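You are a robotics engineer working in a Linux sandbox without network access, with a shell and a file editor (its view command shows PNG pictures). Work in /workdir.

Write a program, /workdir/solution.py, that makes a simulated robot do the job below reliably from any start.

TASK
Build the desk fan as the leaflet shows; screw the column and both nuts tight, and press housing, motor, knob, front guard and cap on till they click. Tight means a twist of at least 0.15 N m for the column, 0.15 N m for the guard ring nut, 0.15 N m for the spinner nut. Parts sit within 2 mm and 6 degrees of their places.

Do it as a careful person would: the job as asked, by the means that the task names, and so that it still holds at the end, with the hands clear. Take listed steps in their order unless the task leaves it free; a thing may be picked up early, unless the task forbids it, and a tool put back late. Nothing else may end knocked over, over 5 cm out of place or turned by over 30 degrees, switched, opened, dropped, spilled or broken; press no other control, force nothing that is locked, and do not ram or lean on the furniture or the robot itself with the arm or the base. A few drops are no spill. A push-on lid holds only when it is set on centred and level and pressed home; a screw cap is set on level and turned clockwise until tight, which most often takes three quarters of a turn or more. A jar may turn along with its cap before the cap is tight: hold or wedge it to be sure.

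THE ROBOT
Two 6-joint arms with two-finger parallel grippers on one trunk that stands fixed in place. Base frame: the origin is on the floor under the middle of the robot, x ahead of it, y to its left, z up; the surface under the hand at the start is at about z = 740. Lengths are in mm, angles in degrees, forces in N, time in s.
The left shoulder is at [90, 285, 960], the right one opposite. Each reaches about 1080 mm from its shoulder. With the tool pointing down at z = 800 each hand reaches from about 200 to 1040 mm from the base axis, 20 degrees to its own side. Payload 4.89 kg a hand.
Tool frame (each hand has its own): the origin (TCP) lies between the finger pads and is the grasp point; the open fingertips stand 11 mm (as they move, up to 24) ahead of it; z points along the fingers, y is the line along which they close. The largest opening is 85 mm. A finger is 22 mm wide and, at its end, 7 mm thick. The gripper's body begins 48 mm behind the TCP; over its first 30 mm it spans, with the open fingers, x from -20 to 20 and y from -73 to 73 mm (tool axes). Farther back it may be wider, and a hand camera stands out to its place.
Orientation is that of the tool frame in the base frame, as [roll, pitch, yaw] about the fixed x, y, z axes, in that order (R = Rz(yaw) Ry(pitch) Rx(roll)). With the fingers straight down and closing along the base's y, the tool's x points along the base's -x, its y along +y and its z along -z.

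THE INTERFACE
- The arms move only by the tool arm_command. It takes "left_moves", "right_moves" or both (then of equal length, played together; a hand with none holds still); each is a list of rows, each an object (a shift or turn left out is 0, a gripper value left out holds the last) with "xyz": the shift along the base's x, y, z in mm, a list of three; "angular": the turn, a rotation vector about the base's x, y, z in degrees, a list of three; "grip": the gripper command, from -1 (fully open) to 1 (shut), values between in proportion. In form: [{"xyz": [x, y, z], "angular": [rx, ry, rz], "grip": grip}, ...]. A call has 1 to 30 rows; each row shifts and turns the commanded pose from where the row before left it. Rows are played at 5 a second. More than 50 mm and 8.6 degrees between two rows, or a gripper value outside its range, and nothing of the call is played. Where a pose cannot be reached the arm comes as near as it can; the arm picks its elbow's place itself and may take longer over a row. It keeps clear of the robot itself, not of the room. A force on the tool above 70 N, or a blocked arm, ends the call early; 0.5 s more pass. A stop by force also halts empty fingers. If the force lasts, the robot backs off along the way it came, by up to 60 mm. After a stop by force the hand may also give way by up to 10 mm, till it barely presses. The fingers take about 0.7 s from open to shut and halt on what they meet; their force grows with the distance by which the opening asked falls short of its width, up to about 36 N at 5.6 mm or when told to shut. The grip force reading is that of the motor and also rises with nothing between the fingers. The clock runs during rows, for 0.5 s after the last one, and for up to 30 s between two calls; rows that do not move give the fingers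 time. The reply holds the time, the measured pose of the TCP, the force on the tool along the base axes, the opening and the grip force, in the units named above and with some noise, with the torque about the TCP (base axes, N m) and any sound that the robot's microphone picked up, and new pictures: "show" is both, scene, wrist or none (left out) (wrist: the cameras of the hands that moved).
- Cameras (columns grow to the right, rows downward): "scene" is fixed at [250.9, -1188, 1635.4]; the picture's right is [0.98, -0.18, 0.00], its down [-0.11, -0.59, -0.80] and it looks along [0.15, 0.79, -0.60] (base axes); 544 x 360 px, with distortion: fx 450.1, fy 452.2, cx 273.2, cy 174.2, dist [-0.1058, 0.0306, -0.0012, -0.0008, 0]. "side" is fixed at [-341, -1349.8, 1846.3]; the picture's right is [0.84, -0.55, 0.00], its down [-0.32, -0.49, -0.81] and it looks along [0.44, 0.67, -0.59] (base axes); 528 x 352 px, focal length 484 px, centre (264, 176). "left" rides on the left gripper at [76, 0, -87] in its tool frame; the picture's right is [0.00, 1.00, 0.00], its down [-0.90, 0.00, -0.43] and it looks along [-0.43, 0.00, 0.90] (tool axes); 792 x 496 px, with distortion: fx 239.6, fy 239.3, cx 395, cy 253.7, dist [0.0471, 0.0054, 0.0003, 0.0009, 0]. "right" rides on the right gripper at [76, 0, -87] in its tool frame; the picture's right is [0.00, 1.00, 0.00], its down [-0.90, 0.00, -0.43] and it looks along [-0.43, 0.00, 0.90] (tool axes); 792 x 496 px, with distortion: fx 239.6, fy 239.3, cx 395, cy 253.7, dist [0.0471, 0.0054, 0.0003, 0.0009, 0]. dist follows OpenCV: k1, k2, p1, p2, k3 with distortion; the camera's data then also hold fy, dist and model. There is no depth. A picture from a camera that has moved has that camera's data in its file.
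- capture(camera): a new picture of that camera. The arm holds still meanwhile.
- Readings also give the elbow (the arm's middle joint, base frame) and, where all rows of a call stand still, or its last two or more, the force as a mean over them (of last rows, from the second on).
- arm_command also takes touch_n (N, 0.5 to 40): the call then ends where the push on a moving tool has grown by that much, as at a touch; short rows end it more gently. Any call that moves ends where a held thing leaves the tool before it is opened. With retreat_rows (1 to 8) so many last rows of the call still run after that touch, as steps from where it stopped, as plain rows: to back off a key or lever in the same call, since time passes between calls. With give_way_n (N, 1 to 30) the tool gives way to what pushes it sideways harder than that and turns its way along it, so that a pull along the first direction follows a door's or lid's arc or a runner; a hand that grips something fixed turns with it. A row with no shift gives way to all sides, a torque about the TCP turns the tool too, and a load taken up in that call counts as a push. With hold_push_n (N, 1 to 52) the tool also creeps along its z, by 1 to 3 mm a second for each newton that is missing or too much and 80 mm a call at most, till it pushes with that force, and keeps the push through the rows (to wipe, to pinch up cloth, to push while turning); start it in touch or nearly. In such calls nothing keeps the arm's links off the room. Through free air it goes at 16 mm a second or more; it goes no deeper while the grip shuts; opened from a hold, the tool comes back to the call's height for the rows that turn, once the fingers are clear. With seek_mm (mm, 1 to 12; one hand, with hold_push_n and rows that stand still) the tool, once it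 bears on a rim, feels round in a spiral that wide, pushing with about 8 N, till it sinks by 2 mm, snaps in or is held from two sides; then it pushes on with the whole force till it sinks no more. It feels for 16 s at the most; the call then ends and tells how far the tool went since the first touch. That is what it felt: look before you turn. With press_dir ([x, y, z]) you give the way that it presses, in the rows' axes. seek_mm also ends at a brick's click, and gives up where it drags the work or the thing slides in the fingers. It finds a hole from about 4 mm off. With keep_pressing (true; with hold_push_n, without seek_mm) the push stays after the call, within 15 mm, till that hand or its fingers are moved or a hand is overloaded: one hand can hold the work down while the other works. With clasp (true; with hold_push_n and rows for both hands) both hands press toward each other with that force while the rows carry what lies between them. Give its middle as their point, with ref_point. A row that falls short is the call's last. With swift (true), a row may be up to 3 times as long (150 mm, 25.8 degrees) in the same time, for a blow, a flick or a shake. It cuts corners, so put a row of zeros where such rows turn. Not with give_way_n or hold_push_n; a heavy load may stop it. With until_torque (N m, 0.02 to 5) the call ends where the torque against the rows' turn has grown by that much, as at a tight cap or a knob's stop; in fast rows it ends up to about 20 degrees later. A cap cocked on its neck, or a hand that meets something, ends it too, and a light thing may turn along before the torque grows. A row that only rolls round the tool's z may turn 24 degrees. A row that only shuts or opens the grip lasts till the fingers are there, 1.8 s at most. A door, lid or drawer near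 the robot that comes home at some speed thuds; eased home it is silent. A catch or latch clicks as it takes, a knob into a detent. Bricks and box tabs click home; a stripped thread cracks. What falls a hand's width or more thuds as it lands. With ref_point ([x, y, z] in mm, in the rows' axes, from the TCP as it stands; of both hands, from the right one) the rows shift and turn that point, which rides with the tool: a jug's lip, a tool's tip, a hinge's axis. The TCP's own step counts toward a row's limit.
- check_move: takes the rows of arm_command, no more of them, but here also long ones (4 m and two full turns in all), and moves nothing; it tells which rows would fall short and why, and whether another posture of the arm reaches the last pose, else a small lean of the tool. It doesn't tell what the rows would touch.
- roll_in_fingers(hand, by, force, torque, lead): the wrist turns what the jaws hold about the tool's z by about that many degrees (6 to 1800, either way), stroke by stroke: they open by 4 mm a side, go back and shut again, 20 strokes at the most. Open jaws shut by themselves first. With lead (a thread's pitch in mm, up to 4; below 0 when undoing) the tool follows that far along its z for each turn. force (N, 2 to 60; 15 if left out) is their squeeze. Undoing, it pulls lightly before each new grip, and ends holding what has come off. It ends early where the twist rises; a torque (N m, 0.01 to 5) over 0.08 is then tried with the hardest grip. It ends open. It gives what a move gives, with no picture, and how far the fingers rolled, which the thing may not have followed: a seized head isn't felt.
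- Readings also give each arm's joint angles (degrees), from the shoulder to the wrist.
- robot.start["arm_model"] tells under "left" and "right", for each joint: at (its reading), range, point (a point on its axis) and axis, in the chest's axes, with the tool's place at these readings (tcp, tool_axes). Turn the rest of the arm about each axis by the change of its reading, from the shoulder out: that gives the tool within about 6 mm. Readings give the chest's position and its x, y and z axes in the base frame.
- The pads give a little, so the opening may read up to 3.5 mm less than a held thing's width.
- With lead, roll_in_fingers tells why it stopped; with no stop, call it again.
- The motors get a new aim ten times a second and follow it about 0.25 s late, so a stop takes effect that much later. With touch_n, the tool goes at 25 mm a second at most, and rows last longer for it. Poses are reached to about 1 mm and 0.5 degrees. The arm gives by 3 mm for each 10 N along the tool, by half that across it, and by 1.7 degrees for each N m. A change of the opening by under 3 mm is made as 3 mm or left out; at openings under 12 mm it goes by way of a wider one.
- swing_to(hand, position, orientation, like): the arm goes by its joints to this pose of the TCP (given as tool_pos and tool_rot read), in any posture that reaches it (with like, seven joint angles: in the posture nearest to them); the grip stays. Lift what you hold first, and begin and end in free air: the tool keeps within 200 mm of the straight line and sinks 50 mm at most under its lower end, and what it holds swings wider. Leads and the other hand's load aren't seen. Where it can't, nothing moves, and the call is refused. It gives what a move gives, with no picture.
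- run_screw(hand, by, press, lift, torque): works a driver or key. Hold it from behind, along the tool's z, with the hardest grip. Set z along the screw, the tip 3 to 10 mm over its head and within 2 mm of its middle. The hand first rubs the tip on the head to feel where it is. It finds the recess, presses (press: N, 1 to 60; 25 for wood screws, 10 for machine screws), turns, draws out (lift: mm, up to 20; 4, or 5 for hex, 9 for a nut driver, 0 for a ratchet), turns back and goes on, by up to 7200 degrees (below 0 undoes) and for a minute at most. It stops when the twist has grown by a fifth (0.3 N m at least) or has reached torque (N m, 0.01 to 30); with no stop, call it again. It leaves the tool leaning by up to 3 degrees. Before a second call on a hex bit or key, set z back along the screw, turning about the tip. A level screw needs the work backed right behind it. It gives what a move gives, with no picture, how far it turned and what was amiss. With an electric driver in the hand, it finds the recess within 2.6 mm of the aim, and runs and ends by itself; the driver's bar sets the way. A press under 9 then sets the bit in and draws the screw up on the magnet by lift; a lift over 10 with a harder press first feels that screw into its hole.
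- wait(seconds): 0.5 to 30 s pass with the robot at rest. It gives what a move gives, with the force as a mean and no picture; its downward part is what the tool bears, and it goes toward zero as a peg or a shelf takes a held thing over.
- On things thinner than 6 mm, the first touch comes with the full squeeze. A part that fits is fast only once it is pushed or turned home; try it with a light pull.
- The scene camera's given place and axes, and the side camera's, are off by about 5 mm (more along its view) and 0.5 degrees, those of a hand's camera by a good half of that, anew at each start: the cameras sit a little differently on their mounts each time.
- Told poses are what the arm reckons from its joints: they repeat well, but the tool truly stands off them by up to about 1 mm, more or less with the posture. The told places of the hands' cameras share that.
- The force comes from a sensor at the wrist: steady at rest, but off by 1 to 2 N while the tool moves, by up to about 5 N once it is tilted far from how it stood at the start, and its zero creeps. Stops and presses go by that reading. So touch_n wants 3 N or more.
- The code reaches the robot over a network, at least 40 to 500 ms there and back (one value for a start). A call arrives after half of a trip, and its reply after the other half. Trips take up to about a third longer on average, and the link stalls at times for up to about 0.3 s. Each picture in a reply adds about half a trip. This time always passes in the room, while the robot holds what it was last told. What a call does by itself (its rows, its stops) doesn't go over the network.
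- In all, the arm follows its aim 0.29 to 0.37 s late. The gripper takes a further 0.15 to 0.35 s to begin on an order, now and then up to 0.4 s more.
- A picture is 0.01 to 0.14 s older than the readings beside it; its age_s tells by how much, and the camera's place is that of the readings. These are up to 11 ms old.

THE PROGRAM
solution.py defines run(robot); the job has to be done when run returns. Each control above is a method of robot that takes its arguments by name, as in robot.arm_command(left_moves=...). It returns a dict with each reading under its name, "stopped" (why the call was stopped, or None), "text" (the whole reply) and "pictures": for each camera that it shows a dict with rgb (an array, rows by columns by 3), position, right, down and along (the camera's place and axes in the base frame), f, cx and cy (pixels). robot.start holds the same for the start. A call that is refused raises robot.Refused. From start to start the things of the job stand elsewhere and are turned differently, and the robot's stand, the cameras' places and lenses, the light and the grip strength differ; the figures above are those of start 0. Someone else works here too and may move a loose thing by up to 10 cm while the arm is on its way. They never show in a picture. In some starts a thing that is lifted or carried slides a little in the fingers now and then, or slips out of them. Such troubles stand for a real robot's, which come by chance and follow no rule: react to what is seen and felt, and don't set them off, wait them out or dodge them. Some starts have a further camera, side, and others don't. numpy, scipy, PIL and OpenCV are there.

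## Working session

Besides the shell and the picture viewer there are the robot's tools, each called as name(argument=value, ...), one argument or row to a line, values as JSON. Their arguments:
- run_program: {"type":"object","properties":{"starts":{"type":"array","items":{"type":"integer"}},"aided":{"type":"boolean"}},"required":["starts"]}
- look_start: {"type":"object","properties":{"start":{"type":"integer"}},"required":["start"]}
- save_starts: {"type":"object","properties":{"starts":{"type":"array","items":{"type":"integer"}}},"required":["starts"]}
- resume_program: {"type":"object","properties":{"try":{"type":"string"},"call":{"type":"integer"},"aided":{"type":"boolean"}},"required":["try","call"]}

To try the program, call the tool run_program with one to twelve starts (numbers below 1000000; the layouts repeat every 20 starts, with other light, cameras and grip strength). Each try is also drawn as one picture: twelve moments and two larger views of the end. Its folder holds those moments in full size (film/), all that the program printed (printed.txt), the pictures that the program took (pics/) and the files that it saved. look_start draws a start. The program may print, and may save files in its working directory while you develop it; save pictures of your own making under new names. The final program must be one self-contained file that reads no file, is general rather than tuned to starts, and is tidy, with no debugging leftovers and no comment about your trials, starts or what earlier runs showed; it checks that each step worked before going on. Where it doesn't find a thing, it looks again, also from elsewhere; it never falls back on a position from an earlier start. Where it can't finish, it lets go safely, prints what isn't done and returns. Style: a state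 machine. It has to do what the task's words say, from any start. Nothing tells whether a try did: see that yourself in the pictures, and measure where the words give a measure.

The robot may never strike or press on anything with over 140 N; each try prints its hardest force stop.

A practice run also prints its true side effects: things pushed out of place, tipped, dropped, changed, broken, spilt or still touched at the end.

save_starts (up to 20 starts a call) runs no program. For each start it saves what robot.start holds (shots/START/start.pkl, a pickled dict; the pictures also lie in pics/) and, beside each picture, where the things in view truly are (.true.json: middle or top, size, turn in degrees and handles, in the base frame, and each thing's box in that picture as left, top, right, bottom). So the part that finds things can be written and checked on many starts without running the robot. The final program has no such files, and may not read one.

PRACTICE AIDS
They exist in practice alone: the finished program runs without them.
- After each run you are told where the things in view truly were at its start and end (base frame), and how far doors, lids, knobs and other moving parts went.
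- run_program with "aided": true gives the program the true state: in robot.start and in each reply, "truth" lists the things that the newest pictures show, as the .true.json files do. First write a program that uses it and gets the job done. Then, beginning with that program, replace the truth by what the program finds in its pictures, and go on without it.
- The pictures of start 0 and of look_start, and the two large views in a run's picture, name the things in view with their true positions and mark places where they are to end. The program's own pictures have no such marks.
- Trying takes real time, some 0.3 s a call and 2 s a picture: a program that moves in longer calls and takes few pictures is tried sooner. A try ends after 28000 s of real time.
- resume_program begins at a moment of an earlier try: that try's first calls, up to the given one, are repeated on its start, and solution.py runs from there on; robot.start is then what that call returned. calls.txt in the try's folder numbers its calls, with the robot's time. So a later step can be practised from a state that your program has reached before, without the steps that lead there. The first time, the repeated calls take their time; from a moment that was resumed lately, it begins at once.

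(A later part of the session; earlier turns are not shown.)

View /tmp/m.png

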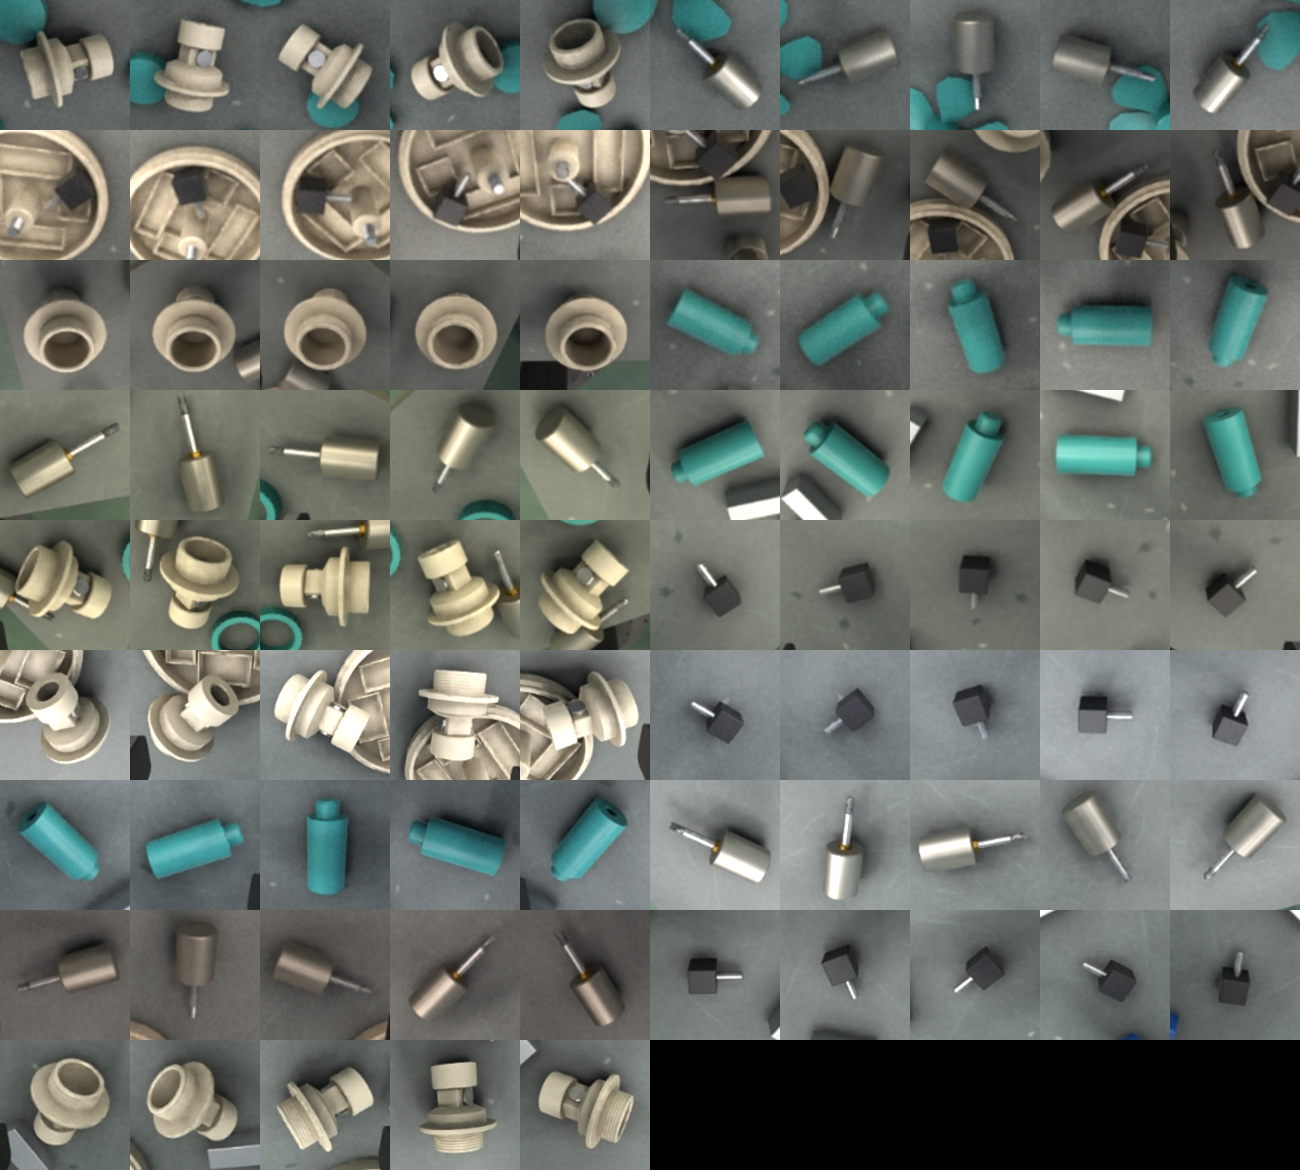

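```bash
cd /workdir; ls; ls src dev; wc -l src/*.py; cat src/a_geometry.py src/b_parts.py
```

```text
__pycache__
dev
pics
runs
shots
solution.py
src
start0
dev:
build.sh
c.py
cam.py
cs.py
e1.py
e10.py
e11.py
e12.py
e13.py
e14.py
e15.py
e16.py
e2.py
e3.py
e4.py
e5.py
e6.py
e7.py
e8.py
e9.py
fv.py
h_drops.py
ih.py
kd.py
kin.py
lay.py
lg.sh
lib0.py
lib1.py
lib2.py
lt.py
m2.py
meas.py
mos.py
off.py
p.py
pl.py
rb.py
rl.py
s1.py
sheet.py
sl.py
src_v1
sum.sh
t.py
z_debug.py

src:
a_geometry.py
b_parts.py
c_vision.py
d_arm.py
e_plan.py
f_job.py
  103 src/a_geometry.py
  312 src/b_parts.py
  458 src/c_vision.py
  200 src/d_arm.py
  322 src/e_plan.py
  425 src/f_job.py
 1820 total
"""Builds the desk fan of the leaflet with two arms and their hand cameras.

Lengths are in mm, angles in degrees, forces in N; places are in the base frame.
A part's own frame has its origin in the middle of its foot and z up, as it sits in the fan.
"""
from dataclasses import dataclass, replace
from functools import lru_cache
from itertools import islice, product

import cv2
import numpy as np
from scipy.ndimage import maximum_filter1d
from scipy.spatial.transform import Rotation

TABLE = 740.0
UP = np.array([0.0, 0.0, 1.0])
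FINGERS_DOWN = np.diag([-1.0, 1.0, -1.0])
CAMERA_IN_TOOL = np.array([76.0, 0.0, -87.0])
FULL_GAP = 85.0
SIDES = ("left", "right")


# ---------------------------------------------------------------- geometry

def turn(vector):
    """Rotation matrix of a rotation vector in degrees."""
    return cv2.Rodrigues(np.radians(np.asarray(vector, float)))[0]


def turn_z(angle):
    return turn([0.0, 0.0, angle])


def rotation_vector(matrix):
    return Rotation.from_matrix(matrix).as_rotvec(degrees=True)


def wrap(angle, period=360.0):
    return (angle + period / 2) % period - period / 2


def length(vector):
    return float(np.linalg.norm(vector))


def unit(vector):
    return vector / (np.linalg.norm(vector, axis=-1, keepdims=True) + 1e-9)


def angle_between(first, second):
    """Of unit vectors."""
    return np.degrees(np.arccos(np.clip((first * second).sum(-1), -1, 1)))


def tip_ahead(gap):
    """How far the fingertips stand ahead of the TCP at this opening."""
    return float(np.interp(gap, [0, 9, 16, 28, 45, 56, 70, 85],
                           [24.1, 24.6, 24.8, 24.1, 22.3, 19.9, 16.6, 11.1]))


@dataclass(frozen=True)
class Pose:
    """A place and the axes there; or a row of many."""
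    at: np.ndarray
    axes: np.ndarray

    def __matmul__(self, other):
        return Pose(self.place(other.at), self.axes @ other.axes)

    def __getitem__(self, chosen):
        return Pose(self.at[chosen], self.axes[chosen])

    def place(self, points):
        return np.asarray(points, float) @ self.axes.T + self.at

    def place_each(self, points):
        """The points as each pose of a row places them."""
        return points @ self.axes.swapaxes(-1, -2) + self.at[..., None, :]

    def local(self, points):
        return (np.asarray(points, float) - self.at) @ self.axes

    def inverse(self):
        return Pose(-self.at @ self.axes, self.axes.T)

    def shifted(self, shift):
        return Pose(self.at + shift, self.axes)

    def raised(self, height):
        return self.shifted(height * UP)

    def spun(self, angle):
        return Pose(self.at, turn_z(angle) @ self.axes)


def upright(x, y, z, yaw=0.0):
    return Pose(np.array([x, y, z], float), turn_z(yaw))


def row_of(poses):
    return Pose(np.array([pose.at for pose in poses]), np.array([pose.axes for pose in poses]))


# ---------------------------------------------------------------- the parts

# An outline's points lie on a plain edge, on the ridge of a thin wall, or on the top or the foot
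# of an outer wall. A top is used where its wall faces away from the camera, a foot where it faces it.
EDGE, RIDGE, TOP, FOOT = range(4)


@dataclass(frozen=True)
class Outline:
    """Points with tangents (anticlockwise from above) along the lines that a part shows."""
    points: np.ndarray
    tangents: np.ndarray
    roles: np.ndarray

    def __add__(self, other):
        return Outline(np.vstack([self.points, other.points]),
                       np.vstack([self.tangents, other.tangents]),
                       np.concatenate([self.roles, other.roles]))

    def placed(self, pose):
        return Outline(pose.place(self.points), self.tangents @ pose.axes.T, self.roles)

    def only(self, chosen):
        return Outline(self.points[chosen], self.tangents[chosen], self.roles[chosen])


def circle(radius, z, role=EDGE, y=0.0, count=None):
    angles = np.linspace(0, 2 * np.pi, count or int(np.clip(2.6 * radius, 12, 90)), endpoint=False)
    cos, sin = np.cos(angles), np.sin(angles)
    return Outline(np.c_[radius * cos, y + radius * sin, np.full_like(cos, z)],
                   np.c_[-sin, cos, 0 * cos], np.full(len(cos), role))


def line(start, end, role=EDGE):
    start, end = np.array(start, float), np.array(end, float)
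    span = length(end - start)
    steps = np.linspace(2, span - 2, int(np.clip(span / 2.2, 3, 16)))
    tangent = (end - start) / span
    return Outline(start + steps[:, None] * tangent, np.tile(tangent, (len(steps), 1)),
                   np.full(len(steps), role))


def rectangle(size_x, size_y, z, role=EDGE):
    corners = [(i * size_x / 2, j * size_y / 2, z) for i, j in ((1, 1), (-1, 1), (-1, -1), (1, -1))]
    return joined(line(corners[k - 1], corners[k], role) for k in range(4))


def drum(radius, low, high):
    return circle(radius, high, TOP) + circle(radius, low, FOOT)


def box(size_x, size_y, high):
    return rectangle(size_x, size_y, high, TOP) + rectangle(size_x, size_y, 0, FOOT)


def joined(outlines):
    first, *rest = outlines
    return sum(rest, first)


@dataclass(frozen=True)
class Block:
    """An upright box (half sizes a, b), cylinder (radius) or ring (and inner) between two heights."""
    low: float
    high: float
    radius: float = 0.0
    inner: float = 0.0
    a: float = 0.0
    b: float = 0.0
    x: float = 0.0
    y: float = 0.0
    solid: bool = True      # else it is the room that spokes or blades take up

    def distance(self, points):
        x, y = np.abs(points[..., 0] - self.x) - self.a, np.abs(points[..., 1] - self.y) - self.b
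        across = np.hypot(np.maximum(x, 0), np.maximum(y, 0)) + np.minimum(np.maximum(x, y), 0)
        across = np.maximum(across - self.radius, self.inner - across if self.inner else -np.inf)
        along = np.maximum(points[..., 2] - self.high, self.low - points[..., 2])
        return np.hypot(np.maximum(across, 0), np.maximum(along, 0)) + np.minimum(np.maximum(across, along), 0)

    def points(self):
        """Points round the block, and across it where it is wide."""
        if self.radius:
            flat = np.vstack([circle(radius, 0, count=24 if radius > 35 else 12).points
                              for radius in np.arange(self.radius, self.inner, -22)])
        else:
            flat = np.array(list(product((-self.a, 0, self.a), (-self.b, 0, self.b), (0,))))
        levels = np.linspace(self.low, self.high, 2 + int((self.high - self.low) // 25))
        return np.vstack([flat + (self.x, self.y, z) for z in levels])

    def placed(self, pose):
        """The block at an upright pose that is turned by a multiple of 90 degrees."""
        a, b, _ = np.abs(pose.axes @ (self.a, self.b, 0))
        x, y, z = pose.at
        return replace(self, low=self.low + z, high=self.high + z, a=a, b=b, x=x, y=y)


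def cage(low, high, radius, inner=0.0):
    return Block(low, high, radius, inner, solid=False)


@dataclass(frozen=True)
class Grip:
    """Fingers from above that close along the part's y, their tips centred on a point of it."""
    width: float
    tips: tuple


@dataclass(frozen=True)
class Stance:
    """One way in which a part rests on the table, and how it looks then (in its own frame)."""
    rest: Pose
    outline: Outline
    filled: np.ndarray      # points that show the part's colour
    empty: np.ndarray       # points that do not
    period: float           # the turn after which it looks the same; 0 if it is round


@dataclass(eq=False)
class Kind:
    name: str
    colour: str
    blocks: list
    outline: Outline
    filled: Outline
    empty: Outline
    grip: Grip = None       # by which it is fitted
    period: float = 0.0

    def __post_init__(self):
        self.hull = np.vstack([block.points() for block in self.blocks])
        self.height = max(block.high for block in self.blocks)
        self.reach = np.linalg.norm(self.hull[:, :2], axis=1).max()
        self.centre = self.height / 2 * UP
        self.tumbles = self.reach < 31          # whether it can rest on its side
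        self.stances = [Stance(upright(0, 0, 0), self.outline, self.filled.points, self.empty.points, self.period)]
        if self.tumbles and not self.period and self.height > self.reach:
            self.stances.append(self.lying_round())

    def distance(self, points):
        return np.min([block.distance(points) for block in self.blocks], axis=0)

    def resting(self, up):
        """Its pose on the level z = 0, with its centre over the origin and this way of its own up."""
        about = np.cross(up, UP)
        axes = turn(angle_between(up, UP) * (unit(about) if length(about) > 1e-6 else np.array([0, 1, 0])))
        return Pose(-axes @ self.centre * (1, 1, 0) - (self.hull @ up).min() * UP, axes)

    def lying_round(self):
        """On its side, with its own -x up."""
        body = self.blocks[0]
        sides = [line((0, s * b.radius, b.low), (0, s * b.radius, b.high))
                 for b in self.blocks for s in (-1, 1) if b.high - b.low > 6]
        ends = [circle(body.radius, z) for z in (body.low, body.high)]
        ends = [end.only(end.points[:, 0] < -0.4 * body.radius) for end in ends]
        filled = [(-0.8 * body.radius, y * body.radius, z) for y in (-0.5, 0, 0.5)
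                  for z in np.linspace(3, body.high - 3, 6)]
        filled += [(-0.8 * b.radius, 0, z) for b in self.blocks[1:] if b.radius > 5
                   for z in np.linspace(b.low + 4, b.high - 2, 6)]
        empty = [(0, s * (b.radius + 5), z) for b in self.blocks for s in (-1, 1)
                 for z in np.linspace(b.low + 3, b.high - 1, 4)]
        empty += [(0, y, z) for y in (-5, 0, 5) for z in (-7, self.height + 6)]
        return Stance(self.resting(np.array([-1.0, 0, 0])), joined(sides + ends), np.array(filled), np.array(empty), 360)


WEIGHT = Kind("ballast weight", "grey", [Block(0, 22, a=8, b=28)],
              box(16, 56, 22), rectangle(8, 48, 22), rectangle(30, 70, 22), Grip(56, (-3, 0, 13)), 180)
SWITCH = Kind("speed switch", "black", [Block(0, 22, a=10, b=10), Block(22, 39, 3)],
              box(20, 20, 21) + circle(2.5, 39, TOP), rectangle(15, 15, 22), rectangle(36, 36, 22),
              Grip(20, (3, 0, 13.5)), 90)
BATTERY = Kind("battery pack", "blue", [Block(0, 22, a=10, b=17)],
               box(20, 34, 21), rectangle(14, 28, 22), rectangle(32, 46, 22), Grip(34, (8, 0, 14.5)), 180)
COVER = Kind("base cover", "beige", [Block(0, 20, 62), Block(20, 30, 18.5)],
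             circle(62, 19.5, TOP) + circle(10.25, 30) + circle(4, 20, y=-36, count=30),
             circle(52, 20) + circle(26, 20), circle(68, 20) + circle(6, 30) + circle(2, 20, y=-36, count=50),
             Grip(37, (0, 0, 22)), 360)
KNOB = Kind("speed knob", "teal", [Block(0, 15, 11)],
            drum(11, 0, 14.5), circle(7, 15), circle(16, 15), Grip(22, (0, 0, 3)))
COLUMN = Kind("column", "teal", [Block(0, 55, 14), Block(55, 66, 8)],
              drum(14, 0, 55), circle(11, 55) + circle(5, 66), circle(20, 55), Grip(28, (0, 0, 36)))
HOUSING = Kind("motor housing", "beige",
               [Block(0, 35, 15.5), Block(35, 43, 20), Block(43, 46, 28), Block(46, 60, 18)],
               drum(28, 43, 46) + circle(14.3, 60), circle(24, 46), circle(34, 46), Grip(36, (0, 0, 48)))
MOTOR = Kind("motor", "brown", [Block(0, 36, 14), Block(36, 76, 2.5)],
             drum(13.4, 0, 36), circle(10, 36), circle(20, 36), Grip(28, (0, 0, 28.5)))
REAR_GUARD = Kind("rear guard", "beige",
                  [Block(0, 3, 31, 18.6), Block(28, 40, 74, 67), cage(0, 12, 50, 31), cage(4, 28, 74, 50)],
                  circle(74, 34, TOP) + circle(31, 3) + circle(18.6, 3),
                  circle(70.5, 40) + circle(25, 3), circle(81, 34) + circle(11, 3), Grip(7, (0, 70.5, 31)))
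RING_NUT = Kind("guard ring nut", "teal", [Block(0, 13, 24.5, 18.2)], drum(24.2, 0, 13) + circle(18.2, 13),
                circle(21.3, 13), circle(30, 13) + circle(9, 13) + circle(11, 13), Grip(49, (0, 0, 3)))
PROPELLER = Kind("propeller", "teal", [cage(0, 14, 58), Block(0, 24, 16)],
                 circle(15.5, 24, TOP) + circle(3, 24), circle(10, 24) + circle(38, 7), circle(66, 7),
                 Grip(32, (0, 0, 16)))
SPINNER = Kind("spinner nut", "beige", [Block(0, 18, 13)],
               drum(13, 0, 14), circle(8, 18), circle(18, 18), Grip(26, (0, 0, 3)))
FRONT_GUARD = Kind("front guard", "beige", [Block(0, 11, 75, 70), cage(11, 42, 75), Block(42, 54, 19)],
                   drum(74.75, 0, 11) + circle(19, 54, TOP), circle(72.5, 11) + circle(14, 54) + circle(8, 54),
                   circle(81, 11), Grip(38, (0, 0, 45)))
CAP = Kind("hub cap", "teal", [Block(0, 13, 22)],
           drum(21.9, 0, 11.5), circle(17, 13) + circle(8, 13), circle(27, 13), Grip(44, (0, 0, 3)))
STRANGER = Kind("thing of another job", "yellow", [Block(0, 50, 32)], circle(25, 30), circle(15, 30), circle(35, 30))


@dataclass(frozen=True)
class Step:
    """One part's way into the fan. Heights are those of the part's foot above the table."""
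    kind: Kind
    fixing: str             # "lay", "click" or "screw"
    entry: float            # above this it can touch nothing
    start: float            # where it rests before it is pressed or turned
    home: float
    radius: float = 0.0     # of a seat beside the fan's axis
    bearing: float = 0.0

    def seat(self, height):
        return upright(0, 0, height, self.bearing) @ upright(self.radius, 0, 0)


STEPS = [
    Step(WEIGHT, "lay", 13, 4, 4, 32, 0),
    Step(WEIGHT, "lay", 13, 4, 4, 32, 180),
    Step(SWITCH, "lay", 13, 4, 4, 36, -90),
    Step(BATTERY, "lay", 13, 4, 4, 33, 90),
    Step(COVER, "lay", 44, 14, 14),
    Step(KNOB, "click", 43, 35.5, 34, 36, -90),
    Step(COLUMN, "screw", 58, 47.3, 44),
    Step(HOUSING, "click", 110, 100.5, 99),
    Step(MOTOR, "click", 159, 133, 132),
    Step(REAR_GUARD, "lay", 170, 144, 144),
    Step(RING_NUT, "screw", 170, 157, 147),
    Step(PROPELLER, "lay", 208, 172, 172),
    Step(SPINNER, "screw", 208, 202, 196),
    Step(FRONT_GUARD, "click", 186, 179.2, 178),
    Step(CAP, "click", 232, 224.3, 223.4),
]


def fan_after(count):
    """The fan as one part, when so many steps are done."""
    done = STEPS[:count]
    blocks = [Block(0, 12, 62), Block(12, 19.5, 62, 54.7), Block(12, 43, 10), Block(43, 58, 4)]
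    blocks += [block.placed(step.seat(step.home)) for step in done for block in step.kind.blocks]
    post = circle(3.5, 58, TOP)
    if count < 5:
        pockets = [rectangle(2 * s.kind.blocks[0].a + 4.2, 2 * s.kind.blocks[0].b + 4.2, 12.2, RIDGE).placed(s.seat(0))
                   for s in STEPS[count:4]]
        tops = [s.kind.outline.only(s.kind.outline.roles == TOP).placed(s.seat(s.home)) for s in done]
        outline = joined([circle(62, 14, TOP), circle(54.7, 19.5), post] + pockets + tops)
        return Kind("fan", "beige", blocks, outline, circle(58, 19) + circle(14, 6), circle(68, 14), period=360)
    lid, bore, guard = circle(62, 33.5, TOP, count=60), circle(10.25, 44), circle(74, 178, TOP, count=60)
    motor, shaft = circle(13.4, 168, TOP), circle(2.5, 208, TOP)
    outline = [lid + bore + post + circle(2.5, 43, TOP, -36, 30),
               lid + bore + post + circle(11, 48.5, TOP, -36),
               lid + circle(14, 99, TOP),
               lid + circle(14.3, 159),
               lid + motor + shaft,
               guard + motor + shaft,
               guard + circle(24.2, 160, TOP) + motor + shaft,
               guard + circle(15.5, 196, TOP) + shaft,
               guard + circle(13, 210, TOP),
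               circle(74.75, 189, TOP) + circle(19, 232, TOP),
               circle(74.75, 189, TOP) + circle(21.9, 235, TOP)][count - 5]
    if count < 7:
        empty = circle(68, 34) + circle(2, 38, y=-36, count=60)
        return Kind("fan", "beige", blocks, outline, circle(54, 34), empty, period=360)
    if count < 10:
        return Kind("fan", "beige", blocks, outline, circle(54, 34), circle(68, 34))
    top, seat = done[-1].kind, done[-1].seat(done[-1].home)
    return Kind("fan", top.colour, blocks, outline, top.filled.placed(seat), top.empty.placed(seat))


@dataclass(eq=False)
class Thing:
    """A part at the place where it was last seen."""
    kind: Kind
    pose: Pose
    score: float = 0.0
    studied: bool = False   # whether it was seen from all round

    @property
    def centre(self):
        return self.pose.place(self.kind.centre)

    @property
    def middle(self):
        """The point of the table under its centre."""
        return self.centre * (1, 1, 0) + TABLE * UP

    @property
    def tilt(self):
        return angle_between(self.pose.axes[:, 2], UP)

    @property
    def stands(self):
        """Whether it is upright on the table."""
        return self.tilt < 1 and abs(self.pose.at[2] - TABLE) < 1

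    def hull(self):
        return self.pose.place(self.kind.hull)

    def distance(self, points):
        return self.kind.distance(self.pose.local(points))

    def overlaps(self, other):
        """Whether the two would have to lie in one place."""
        if length(self.middle - other.middle) > 160:
            return False
        hulls = [cv2.convexHull(thing.hull()[:, :2].astype(np.float32)) for thing in (self, other)]
        return cv2.intersectConvexConvex(*hulls)[0] > 0.3 * min(map(cv2.contourArea, hulls))
```

```bash
cd /workdir; cat src/c_vision.py
```

```text
# ---------------------------------------------------------------- seeing

def ramp(values, zero, one):
    return np.clip((values - zero) / (one - zero), 0, 1)


class Eye:
    """A hand camera: the error of its mount, and the colour in which it shows the table."""

    def __init__(self):
        self.mount = np.zeros(6)
        self.grey = np.full(3, 110.0)

    def learn_grey(self, views, points):
        """Takes the table's colour from points that lie mostly on bare table."""
        samples = []
        for view in views:
            pixels = view.project(points)
            samples.append(view.sample(pixels)[view.shows(pixels)])
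        self.grey = np.median(np.vstack(samples), axis=0)


class View:
    """One picture of a hand camera."""

    def __init__(self, eye, picture, tool, gap, held=None):
        self.eye, self.tool, self.gap, self.held = eye, tool, gap, held
        self.image = cv2.GaussianBlur(picture["rgb"].astype(np.float32), (0, 0), 0.6)
        u, _, v = np.linalg.svd(np.array([picture[k] for k in ("right", "down", "along")], float))
        self.told = Pose(np.array(picture["position"], float), (u @ v).T)
        self.focus = np.array([picture["f"], picture.get("fy", picture["f"])])
        self.centre = np.array([picture["cx"], picture["cy"]])
        self.lens = picture.get("dist", [0.0] * 5)
        self.masks = {}

    def camera(self):
        return self.told @ Pose(self.eye.mount[:3], turn(self.eye.mount[3:]))

    def project(self, points):
        local = self.camera().local(points)
        depth = np.maximum(local[..., 2], 1.0)
        x, y = np.clip(local[..., 0] / depth, -4, 4), np.clip(local[..., 1] / depth, -4, 4)
        k1, k2, p1, p2, k3 = self.lens
        square = x * x + y * y
        gain = 1 + square * (k1 + square * (k2 + square * k3))
        bent = np.stack([x * gain + 2 * p1 * x * y + p2 * (square + 2 * x * x),
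                         y * gain + 2 * p2 * x * y + p1 * (square + 2 * y * y)], -1)
        return bent * self.focus + self.centre

    def free_mask(self, beside_load):
        """1 where the picture shows neither the fingers nor, if so asked, what they hold."""
        key = (beside_load, self.eye.mount.round(1).tobytes())
        if key not in self.masks:
            mask = np.zeros(self.image.shape[:2], np.uint8)
            mask[3:400, 3:-3] = 1
            tip, inner = tip_ahead(self.gap), self.gap / 2
            hulls = []
            for s in (-1, 1):
                hulls.append(list(product((-12.5, 12), (s * (inner - 1), s * (inner + 14)), (tip + 1.5, tip - 45))))
                hulls.append(list(product((-15, 15), (s * inner, s * (inner + 33)), (tip - 30,)))
                             + list(product((-21, 21), (s * min(inner, 12), s * 80), (-55,))))
            if beside_load and self.held is not None:
                hulls.append(self.held)
            for hull in hulls:
                corners = np.clip(self.project(self.tool.place(hull)), -5000, 5000).astype(np.int32)
                cv2.fillConvexPoly(mask, cv2.convexHull(corners), 0)
            self.masks[key] = cv2.erode(mask, np.ones((5, 5), np.uint8))
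        return self.masks[key]

    def sample(self, pixels, source=None, how=cv2.INTER_LINEAR):
        source = self.image if source is None else source
        grid = pixels.reshape(len(pixels), -1, 2).astype(np.float32)
        return cv2.remap(source, grid, None, how).reshape(pixels.shape[:-1] + source.shape[2:])

    def shows(self, pixels):
        return self.sample(pixels, self.free_mask(True), cv2.INTER_NEAREST) > 0

    def tones(self, pixels):
        """Logarithm of the colour, with the table's as zero."""
        return np.log((self.sample(pixels) + 8) / (self.eye.grey + 8).astype(np.float32))

    def snap(self, outline, reach):
        """Where the outline's points truly show, across the outline and within reach pixels.

        Gives which points show, their pixels, their normals and their contrast.
        """
        pixels = self.project(outline.points)
        along = self.project(outline.points + 0.5 * outline.tangents) - pixels
        along /= np.linalg.norm(along, axis=1, keepdims=True) + 1e-9
        normals = along[:, ::-1] * (1, -1)
        offsets = np.arange(-reach - 1.5, reach + 1.51, 0.25)
        track = pixels[:, None] + normals[:, None] * offsets[:, None]
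        sight = self.camera().at - outline.points
        facing = (np.cross(outline.tangents, UP) * sight).sum(1) / np.linalg.norm(sight, axis=1)
        seen = (self.shows(track[:, [0, -1]]).all(1)
                & (outline.roles != np.where(facing > 0.02, TOP, FOOT)))
        profile = sum(self.sample(track + k * along[:, None], how=cv2.INTER_CUBIC) for k in (-1, 0, 1))
        profile /= 3 * self.eye.grey
        edge = np.linalg.norm(profile[:, 8:-4] - profile[:, 4:-8], axis=-1)
        light = profile.sum(-1)
        ridge = np.maximum(light[:, 6:-6] - (light[:, :-12] + light[:, 12:]) / 2, 0) / 2
        response = np.where(outline.roles[:, None] == RIDGE, ridge, edge)
        offsets = offsets[6:-6]
        peaks = np.zeros_like(response)
        inner = response[:, 1:-1]
        peaks[:, 1:-1] = inner * ((inner >= response[:, :-2]) & (inner > response[:, 2:]))
        best = np.argmax(peaks * np.exp(-0.5 * (offsets / reach) ** 2), axis=1).clip(1, len(offsets) - 2)
        rows = np.arange(len(best))
        before, top, after = (response[rows, best + k] for k in (-1, 0, 1))
        offset = offsets[best] + 0.125 * np.clip((before - after) / (before - 2 * top + after - 1e-9), -1, 1)
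        return seen, pixels + normals * offset[:, None], normals, peaks[rows, best]


def colour_of(tones, name):
    """How far each pixel has the named colour, from 0 to 1."""
    red, green, blue = np.moveaxis(tones, -1, 0)
    light, greenish, bluish = (red + green + blue) / 3, green - red, blue - green
    if name == "teal":
        return ramp(greenish, 0.12, 0.35) * ramp(bluish, -0.25, -0.15) * ramp(bluish, 0.3, 0.2)
    if name == "blue":
        return ramp(bluish, 0.2, 0.45)
    if name == "black":
        return ramp(light, -0.1, -0.55) * ramp(np.abs(greenish) + np.abs(bluish), 0.35, 0.2)
    if name == "yellow":
        return ramp(red - blue, 0.7, 0.9)
    warm = ramp(red - blue, 0.05, 0.17) * ramp(red - blue, 0.9, 0.7)
    if name == "beige":
        return np.maximum(warm, ramp(light, 0.35, 0.55) * ramp(np.abs(greenish), 0.25, 0.15))
    if name == "brown":
        return ramp(red - blue, 0.02, 0.12) * ramp(red - blue, 0.9, 0.7)
    return ramp(np.abs(greenish) + np.abs(bluish), 0.25, 0.12)


def edges_of(tones):
    """Edge strength times the cosine and the sine of twice the edge's direction."""
    smooth = cv2.GaussianBlur(tones, (0, 0), 0.7)
    dx, dy = cv2.Sobel(smooth, -1, 1, 0, scale=1 / 8), cv2.Sobel(smooth, -1, 0, 1, scale=1 / 8)
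    xx, yy, xy = (np.einsum("ijk,ijk->ij", a, b) for a, b in ((dx, dx), (dy, dy), (dx, dy)))
    strength = np.sqrt(xx + yy + 1e-8)
    crest = np.maximum(strength - cv2.GaussianBlur(strength, (0, 0), 1.8), 0)
    scale = crest / (crest + 0.015) / strength ** 2
    return (xx - yy) * scale, 2 * xy * scale


class Map:
    """Several views laid over each other on level planes, to search a stretch of the table."""

    SPARSE = 4              # only every so many cells are projected

    def __init__(self, views, low, high, cell):
        self.views, self.cell = views, cell
        counts = np.ceil(np.subtract(high, low) / cell / self.SPARSE).astype(int) * self.SPARSE
        self.grid = np.stack(np.meshgrid(*(low[k] + cell * np.arange(counts[k]) for k in (0, 1))), -1)
        self.layers = {}

    def warped(self, z):
        """For each view its tones on the plane z, and how much each of its cells counts."""
        size = self.grid.shape[1::-1]
        sparse = cv2.resize(self.grid, None, fx=1 / self.SPARSE, fy=1 / self.SPARSE, interpolation=cv2.INTER_AREA)
        points = np.dstack([sparse, np.full(sparse.shape[:2], z)])
        for view in self.views:
            offset = view.camera().at - points
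            steepness = offset[..., 2] ** 2 / (offset ** 2).sum(-1)
            pixels = cv2.resize(view.project(points).astype(np.float32), size)
            weight = view.shows(pixels) * cv2.resize(ramp(steepness, 0.3, 0.9).astype(np.float32) ** 2, size)
            if weight.any():
                x, y, wide, high = cv2.boundingRect((weight > 0).astype(np.uint8))
                window = np.s_[y:y + high, x:x + wide]
                yield window, view.tones(pixels[window]), weight[window]

    def layer(self, z, name):
        """The mean tones, a colour, or the edges (by twice their direction) on the plane z."""
        if (z, "tones") not in self.layers:
            total = np.full(self.grid.shape[:2], 1e-3, np.float32)
            sums = np.zeros(self.grid.shape[:2] + (5,), np.float32)
            for window, tones, weight in self.warped(z):
                weight = cv2.erode(weight, np.ones((5, 5), np.uint8), borderValue=0)
                sums[window] += np.dstack([tones, *edges_of(tones)]) * weight[..., None]
                total[window] += weight
            mean = sums / total[..., None]
            self.layers.update({(z, "tones"): mean[..., :3], (z, "known"): total > 0.05,
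                                (z, "cos"): mean[..., 3].copy(), (z, "sin"): mean[..., 4].copy(),
                                (z, "edge"): np.hypot(mean[..., 3], mean[..., 4])})
        if (z, name) not in self.layers:
            self.layers[z, name] = colour_of(self.layers[z, "tones"], name).astype(np.float32)
        return self.layers[z, name]

    def mean(self, name, points, cells, factors=None):
        """For each cell, the mean of a layer over the points when they are centred there."""
        factors = np.ones(len(points)) if factors is None else factors
        offsets = np.round(points[:, :2] / self.cell).astype(int) @ (1, self.grid.shape[1])
        levels = np.round(points[:, 2] / 4) * 4
        return sum(factors[levels == z].astype(np.float32)
                   @ self.layer(z, name).take(offsets[levels == z, None] + cells, mode="clip")
                   for z in np.unique(levels)) / len(points)

    def colour_match(self, kind, stance, poses, cells):
        filled, empty = (np.vstack([pose.place(points)[k % len(poses)::len(poses)] for k, pose in enumerate(poses)])
                         for points in (stance.filled, stance.empty))
        match = self.mean(kind.colour, filled, cells)
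        return match if kind.colour == "grey" else match - self.mean(kind.colour, empty, cells)

    def edge_match(self, outline, cells):
        """How well edges run along the outline on both of its sides."""
        twice = 2 * np.arctan2(outline.tangents[:, 1], outline.tangents[:, 0])
        side = np.cross(outline.tangents, UP)
        side = np.sign((side * (outline.points - outline.points.mean(0))).sum(1)) * (side @ (0.8, 0.6, 0)) > 0
        halves = [-(self.mean("cos", outline.points[half], cells, np.cos(twice[half]))
                    + self.mean("sin", outline.points[half], cells, np.sin(twice[half]))) for half in (side, ~side)]
        return np.sqrt(np.maximum(halves, 0).prod(0))

    def candidates(self, kind, stance, allowed, count=4):
        """The most likely places of a part in one stance, among the allowed cells."""
        outline = stance.outline.only(stance.outline.roles != FOOT)
        span = np.linalg.norm(stance.rest.place(outline.points)[:, :2], axis=1).max()
        turns = max(1, int(stance.period / np.clip(np.degrees(1.6 * self.cell / span), 4, 10)))
        poses = [upright(0, 0, TABLE, yaw) @ stance.rest for yaw in np.arange(turns) * stance.period / turns]
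        cells = np.flatnonzero(allowed)
        if turns > 1:
            spread = np.vstack([pose.place(outline.points)[k::turns] for k, pose in enumerate(poses)])
            rough = self.colour_match(kind, stance, poses, cells) * self.mean("edge", spread, cells)
            cells = cells[np.argsort(-rough)[:200000 // turns]]
        scores = np.array([np.maximum(self.colour_match(kind, stance, [pose], cells), 0)
                           * self.edge_match(outline.placed(pose), cells) for pose in poses])
        spots, best, found = self.grid.reshape(-1, 2)[cells], scores.max(0), []
        while len(found) < count and best.max(initial=0) > 0.03:
            k = np.argmax(best)
            found.append(Thing(kind, poses[np.argmax(scores[:, k])].shifted([*spots[k], 0]), float(best[k])))
            best = best * (np.linalg.norm(spots - spots[k], axis=1) > max(0.6 * span, 14))
        return found


@dataclass
class Room:
    """The table's front edge, the walls beside and behind it, and the leaflet's easel."""
    front: float
    left: float
    easel: Pose             # middle of its foot; x points under it, y along the foot
    easel_half: float
    strangers: list         # things that are not of this job

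    DEPTH = 660.0
    WIDTH = 1230.0          # another job's things lie beyond

    @classmethod
    def seen_in(cls, views):
        chart = Map(views, (130, -700), (1150, 850), 2.5)
        tones, known = chart.layer(TABLE, "tones"), chart.layer(TABLE, "known")
        xs, ys = chart.grid[0, :, 0], chart.grid[:, 0, 1]

        def step(profile):
            return np.convolve(profile, [1, 1, 1, 1, 0, -1, -1, -1, -1], "same") / 4

        band = np.abs(ys) < 380
        greenness = np.median((2 * tones[..., 1] - tones[..., 0] - tones[..., 2])[band], axis=0)
        covered = cv2.erode(known[band].all(0).astype(np.uint8), np.ones(9, np.uint8)).ravel() > 0
        fall = -step(greenness) * covered * (xs < 650)
        front = xs[np.argmax(fall)] if fall.max() > 0.1 else xs[covered][0]

        band = (xs > front + 40) & (xs < front + 350)
        blueness = np.median((2 * tones[..., 2] - tones[..., 0])[:, band], axis=1)
        covered = cv2.erode((known[:, band].mean(1) > 0.6).astype(np.uint8), np.ones(9, np.uint8)).ravel() > 0
        left = ys[np.argmax(step(blueness) * covered * (ys > 520))]

        light = cv2.GaussianBlur(tones.mean(-1), (0, 0), 0.7)
        rise = np.zeros_like(light)
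        rise[:, 2:-2] = (light[:, 4:] - light[:, :-4]) * known[:, 4:] * known[:, :-4]
        feet = np.nonzero((xs > front + 330) & (xs < front + 520))[0]
        rows, best = np.arange(len(ys)), None
        for slant in np.arange(-12, 12.1, 0.5):
            lean = np.round(-np.tan(np.radians(slant)) * ys / chart.cell).astype(int)
            along = rise[rows[:, None], np.clip(feet + lean[:, None], 0, len(xs) - 1)]
            scores = np.percentile(along[(ys > -130) & (ys < 170)], 30, axis=0)
            if best is None or scores.max() > best[0]:
                best = scores.max(), slant, xs[feet[np.argmax(scores)]], along[:, np.argmax(scores)]
        score, slant, foot, along = best
        width = int(420 / chart.cell)
        middle = ys[np.argmax(np.convolve(np.minimum(along, score), np.ones(width), "same"))]
        easel = upright(foot - np.tan(np.radians(slant)) * middle, middle, TABLE, slant)

        _, _, stats, middles = cv2.connectedComponentsWithStats((chart.layer(TABLE + 28, "yellow") > 0.5).astype(np.uint8))
        spots = chart.grid[0, 0] + chart.cell * middles[1:][stats[1:, cv2.CC_STAT_AREA] > 8]
        room = cls(front, left, easel, 220.0, [])
        room.strangers = [Thing(STRANGER, upright(*spot, TABLE)) for spot in spots if room.holds(spot)]
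        return room

    def chart(self, views):
        return Map(views, (self.front - 90, self.left - self.WIDTH - 40), (self.front + self.DEPTH, self.left + 30), 2.0)

    def easel_distance(self, points):
        x, y, z = np.moveaxis(self.easel.local(points), -1, 0)
        return np.max([0.5 * z - 0.866 * x, np.abs(y) - self.easel_half, z - 268], axis=0)

    def distance(self, points):
        """Distance from the walls and the easel."""
        walls = np.minimum(self.left - points[..., 1], self.front + self.DEPTH - points[..., 0])
        return np.minimum(walls, self.easel_distance(points))

    def holds(self, points, margin=0.0):
        """Whether points lie on the open table top."""
        flat = np.concatenate([points[..., :2], np.full(points.shape[:-1] + (1,), TABLE)], -1)
        return ((self.distance(flat) > margin) & (flat[..., 0] > self.front + margin)
                & (flat[..., 1] > self.left - self.WIDTH + margin))


class Relief:
    """The height of whatever stands on the table, cell by cell."""

    CELL = 3.0
    CORNER = np.array([100.0, -950.0])
    SHAPE = (580, 390)

    def __init__(self, room, things):
        self.heights = np.full(self.SHAPE, TABLE, np.float32)
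        shapes = [(thing.pose.place(block.points()), block, thing.tilt) for thing in things for block in thing.kind.blocks]
        if room:
            corners = [[(x, y, min(1.73 * foot + 9, 268)) for x in (foot, 200) for y in (-room.easel_half, room.easel_half)]
                       for foot in range(0, 160, 5)]
            shapes += [(room.easel.place(points), None, 0) for points in corners]
        for points, block, tilt in sorted(shapes, key=lambda shape: shape[0][:, 2].max()):
            cells, top = self.cells(points), float(points[:, 2].max())
            if block and block.inner and tilt < 10:
                radius, width = (block.radius + block.inner) / 2 / self.CELL, (block.radius - block.inner) / self.CELL
                cv2.circle(self.heights, cells.mean(0).round().astype(int).tolist(), round(radius), top, max(round(width), 1))
            else:
                cv2.fillConvexPoly(self.heights, cv2.convexHull(cells), top)

    def cells(self, points):
        return np.clip(np.rint((points[..., :2] - self.CORNER) / self.CELL), 0, np.array(self.SHAPE[::-1]) - 1).astype(np.int32)

    def under(self, points, within=0.0):
        """The greatest height within a distance of each point."""
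        size = 2 * round(within / self.CELL) + 1
        cells = self.cells(points)
        return cv2.dilate(self.heights, cv2.getStructuringElement(cv2.MORPH_ELLIPSE, (size, size)))[cells[..., 1], cells[..., 0]]

    def headroom(self, paths, balls, margin):
        """For each point of each path the least height at which the balls round that point pass over all."""
        sizes = 8 * np.ceil(balls[0, :, 3] / 8)
        return np.max([(self.under(paths[:, :, None] + balls[:, sizes == size, :2], size + margin)
                        - balls[:, sizes == size, 2] + balls[0, sizes == size, 3]).max(-1)
                       for size in np.unique(sizes)], axis=0) + margin


def find_parts(chart, room, kinds, others=(), near=None):
    """The places of these parts that together fit the chart best; None for a part not found."""
    allowed = room.holds(chart.grid, 5.0) & chart.layer(TABLE, "known")
    if near is not None:
        allowed &= np.linalg.norm(chart.grid - near[:2], axis=-1) < 110
    options = {}
    for kind in set(kinds):
        things = [thing for stance in kind.stances for thing in chart.candidates(kind, stance, allowed)]
        options[kind] = sorted((thing for thing in things if not any(map(thing.overlaps, [*others, *room.strangers]))),
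                               key=lambda thing: -thing.score)

    def worth(thing):
        return np.log(thing.score if thing else 0.03)

    best = [-np.inf, None]

    def choose(chosen, total):
        rest = kinds[len(chosen):]
        if total + sum(worth(next(iter(options[kind]), None)) for kind in rest) <= best[0]:
            return
        if not rest:
            best[:] = total, chosen
            return
        for thing in [*options[rest[0]], None]:
            if thing is None or not any(thing.overlaps(other) for other in chosen if other):
                choose(chosen + [thing], total + worth(thing))

    choose([], 0.0)
    return best[1]


@dataclass
class Fit:
    pose: Pose
    support: float          # the share of the outline in sight that lies on an edge
    in_sight: float         # the share of the outline that is in sight


def fit_outline(views, outline, pose, reaches=(5, 3, 1.5), eye=None, starts=None):
    """Shifts and turns a pose on the level till the outline lies on the pictures' edges.

    The outline's size may give a little. With eye, the mount of that camera is corrected too;
    starts then tells where each view shows the outline.
    """
    middle = outline.points.mean(0)
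    give = 0.005 + 0.4 / np.abs(outline.points - middle)[:, :2].max()
    doubt = np.array([20, 20, 5, 1e-4, 3, 3, 7, 0.35, 0.35, 0.35] if eye else [20, 20, 5, give])
    change = np.r_[np.zeros(4), eye.mount if eye else []]

    def moved(values):
        if eye:
            eye.mount = values[4:]
        return pose.shifted([*values[:2], 0]).spun(values[2])

    def grown(points, values):
        return points + values[3] * (points - middle)

    def misfit(values):
        now = moved(values)
        return np.concatenate([((view.project(now.place(grown(points, values))) - pixels) * normals).sum(1)
                               for view, points, pixels, normals, _ in marks])

    for reach in reaches:
        marks = []
        sized = Outline(grown(outline.points, change), outline.tangents, outline.roles)
        for view, start in zip(views, starts or [moved(change)] * len(views)):
            seen, *found = view.snap(sized.placed(start), reach)
            marks.append([view, outline.points[seen]] + [values[seen] for values in found])
        starts = None
        contrast = np.concatenate([mark[4] for mark in marks])
        for _ in range(5):
            errors = misfit(change)
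            slopes = np.array([(misfit(change + step) - errors) / 0.001 for step in 0.001 * np.eye(len(change))])
            weights = ramp(contrast, 0.02, 0.15) / (1 + (errors / (0.35 * reach)) ** 2)
            change = change - np.linalg.solve((slopes * weights) @ slopes.T + np.diag(doubt ** -2.0),
                                              (slopes * weights) @ errors + change / doubt ** 2)
    on_edge = (np.abs(misfit(change)) < 1.0) & (contrast > 0.05)
    return Fit(moved(change), on_edge.sum() / max(len(on_edge), 10),
               len(on_edge) / len(views) / (outline.roles != FOOT).sum())


def colour_share(view, thing, marks):
    """How much of the thing's colour the picture shows at these marks of the thing."""
    pixels = view.project(thing.pose.place(marks.points))
    seen = view.shows(pixels)
    return colour_of(view.tones(pixels), thing.kind.colour)[seen].sum() / max(seen.sum(), 1)


def locate(view, thing, within=14.0):
    """An upright thing as a close picture shows it near the place where it is expected, or None."""
    kind, margin = thing.kind, thing.kind.reach + within + 16
    chart = Map([view], thing.middle[:2] - margin, thing.middle[:2] + margin, 1.5)
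    near = np.linalg.norm(chart.grid - thing.middle[:2], axis=-1) < within
    best = None
    for guess in [thing] + chart.candidates(kind, kind.stances[0], near, 1):
        fit = fit_outline([view], kind.outline, guess.pose)
        found = Thing(kind, fit.pose)
        filled, empty = (colour_share(view, found, marks) for marks in (kind.filled, kind.empty))
        found.score = fit.support + filled - empty * (kind.colour != "grey")
        if fit.support > 0.45 and fit.in_sight > 0.2 and filled > 0.3 and (not best or found.score > best.score + 0.05):
            best = found
    return best


def has_slid(before, after):
    """Whether two pictures show the held part at different places in the fingers."""
    window = np.s_[100:400, 150:640]
    on_part = (before.free_mask(False) > before.free_mask(True))[window]
    first, second = (np.maximum(-edges_of(np.log(view.image[window] + 8))[0], 0) for view in (before, after))
    first = (first - first[on_part].mean()) * on_part
    shifts = np.arange(-16, 17)
    return abs(shifts[np.argmax([(first * np.roll(second, shift, 0)).sum() for shift in shifts])]) > 1
```

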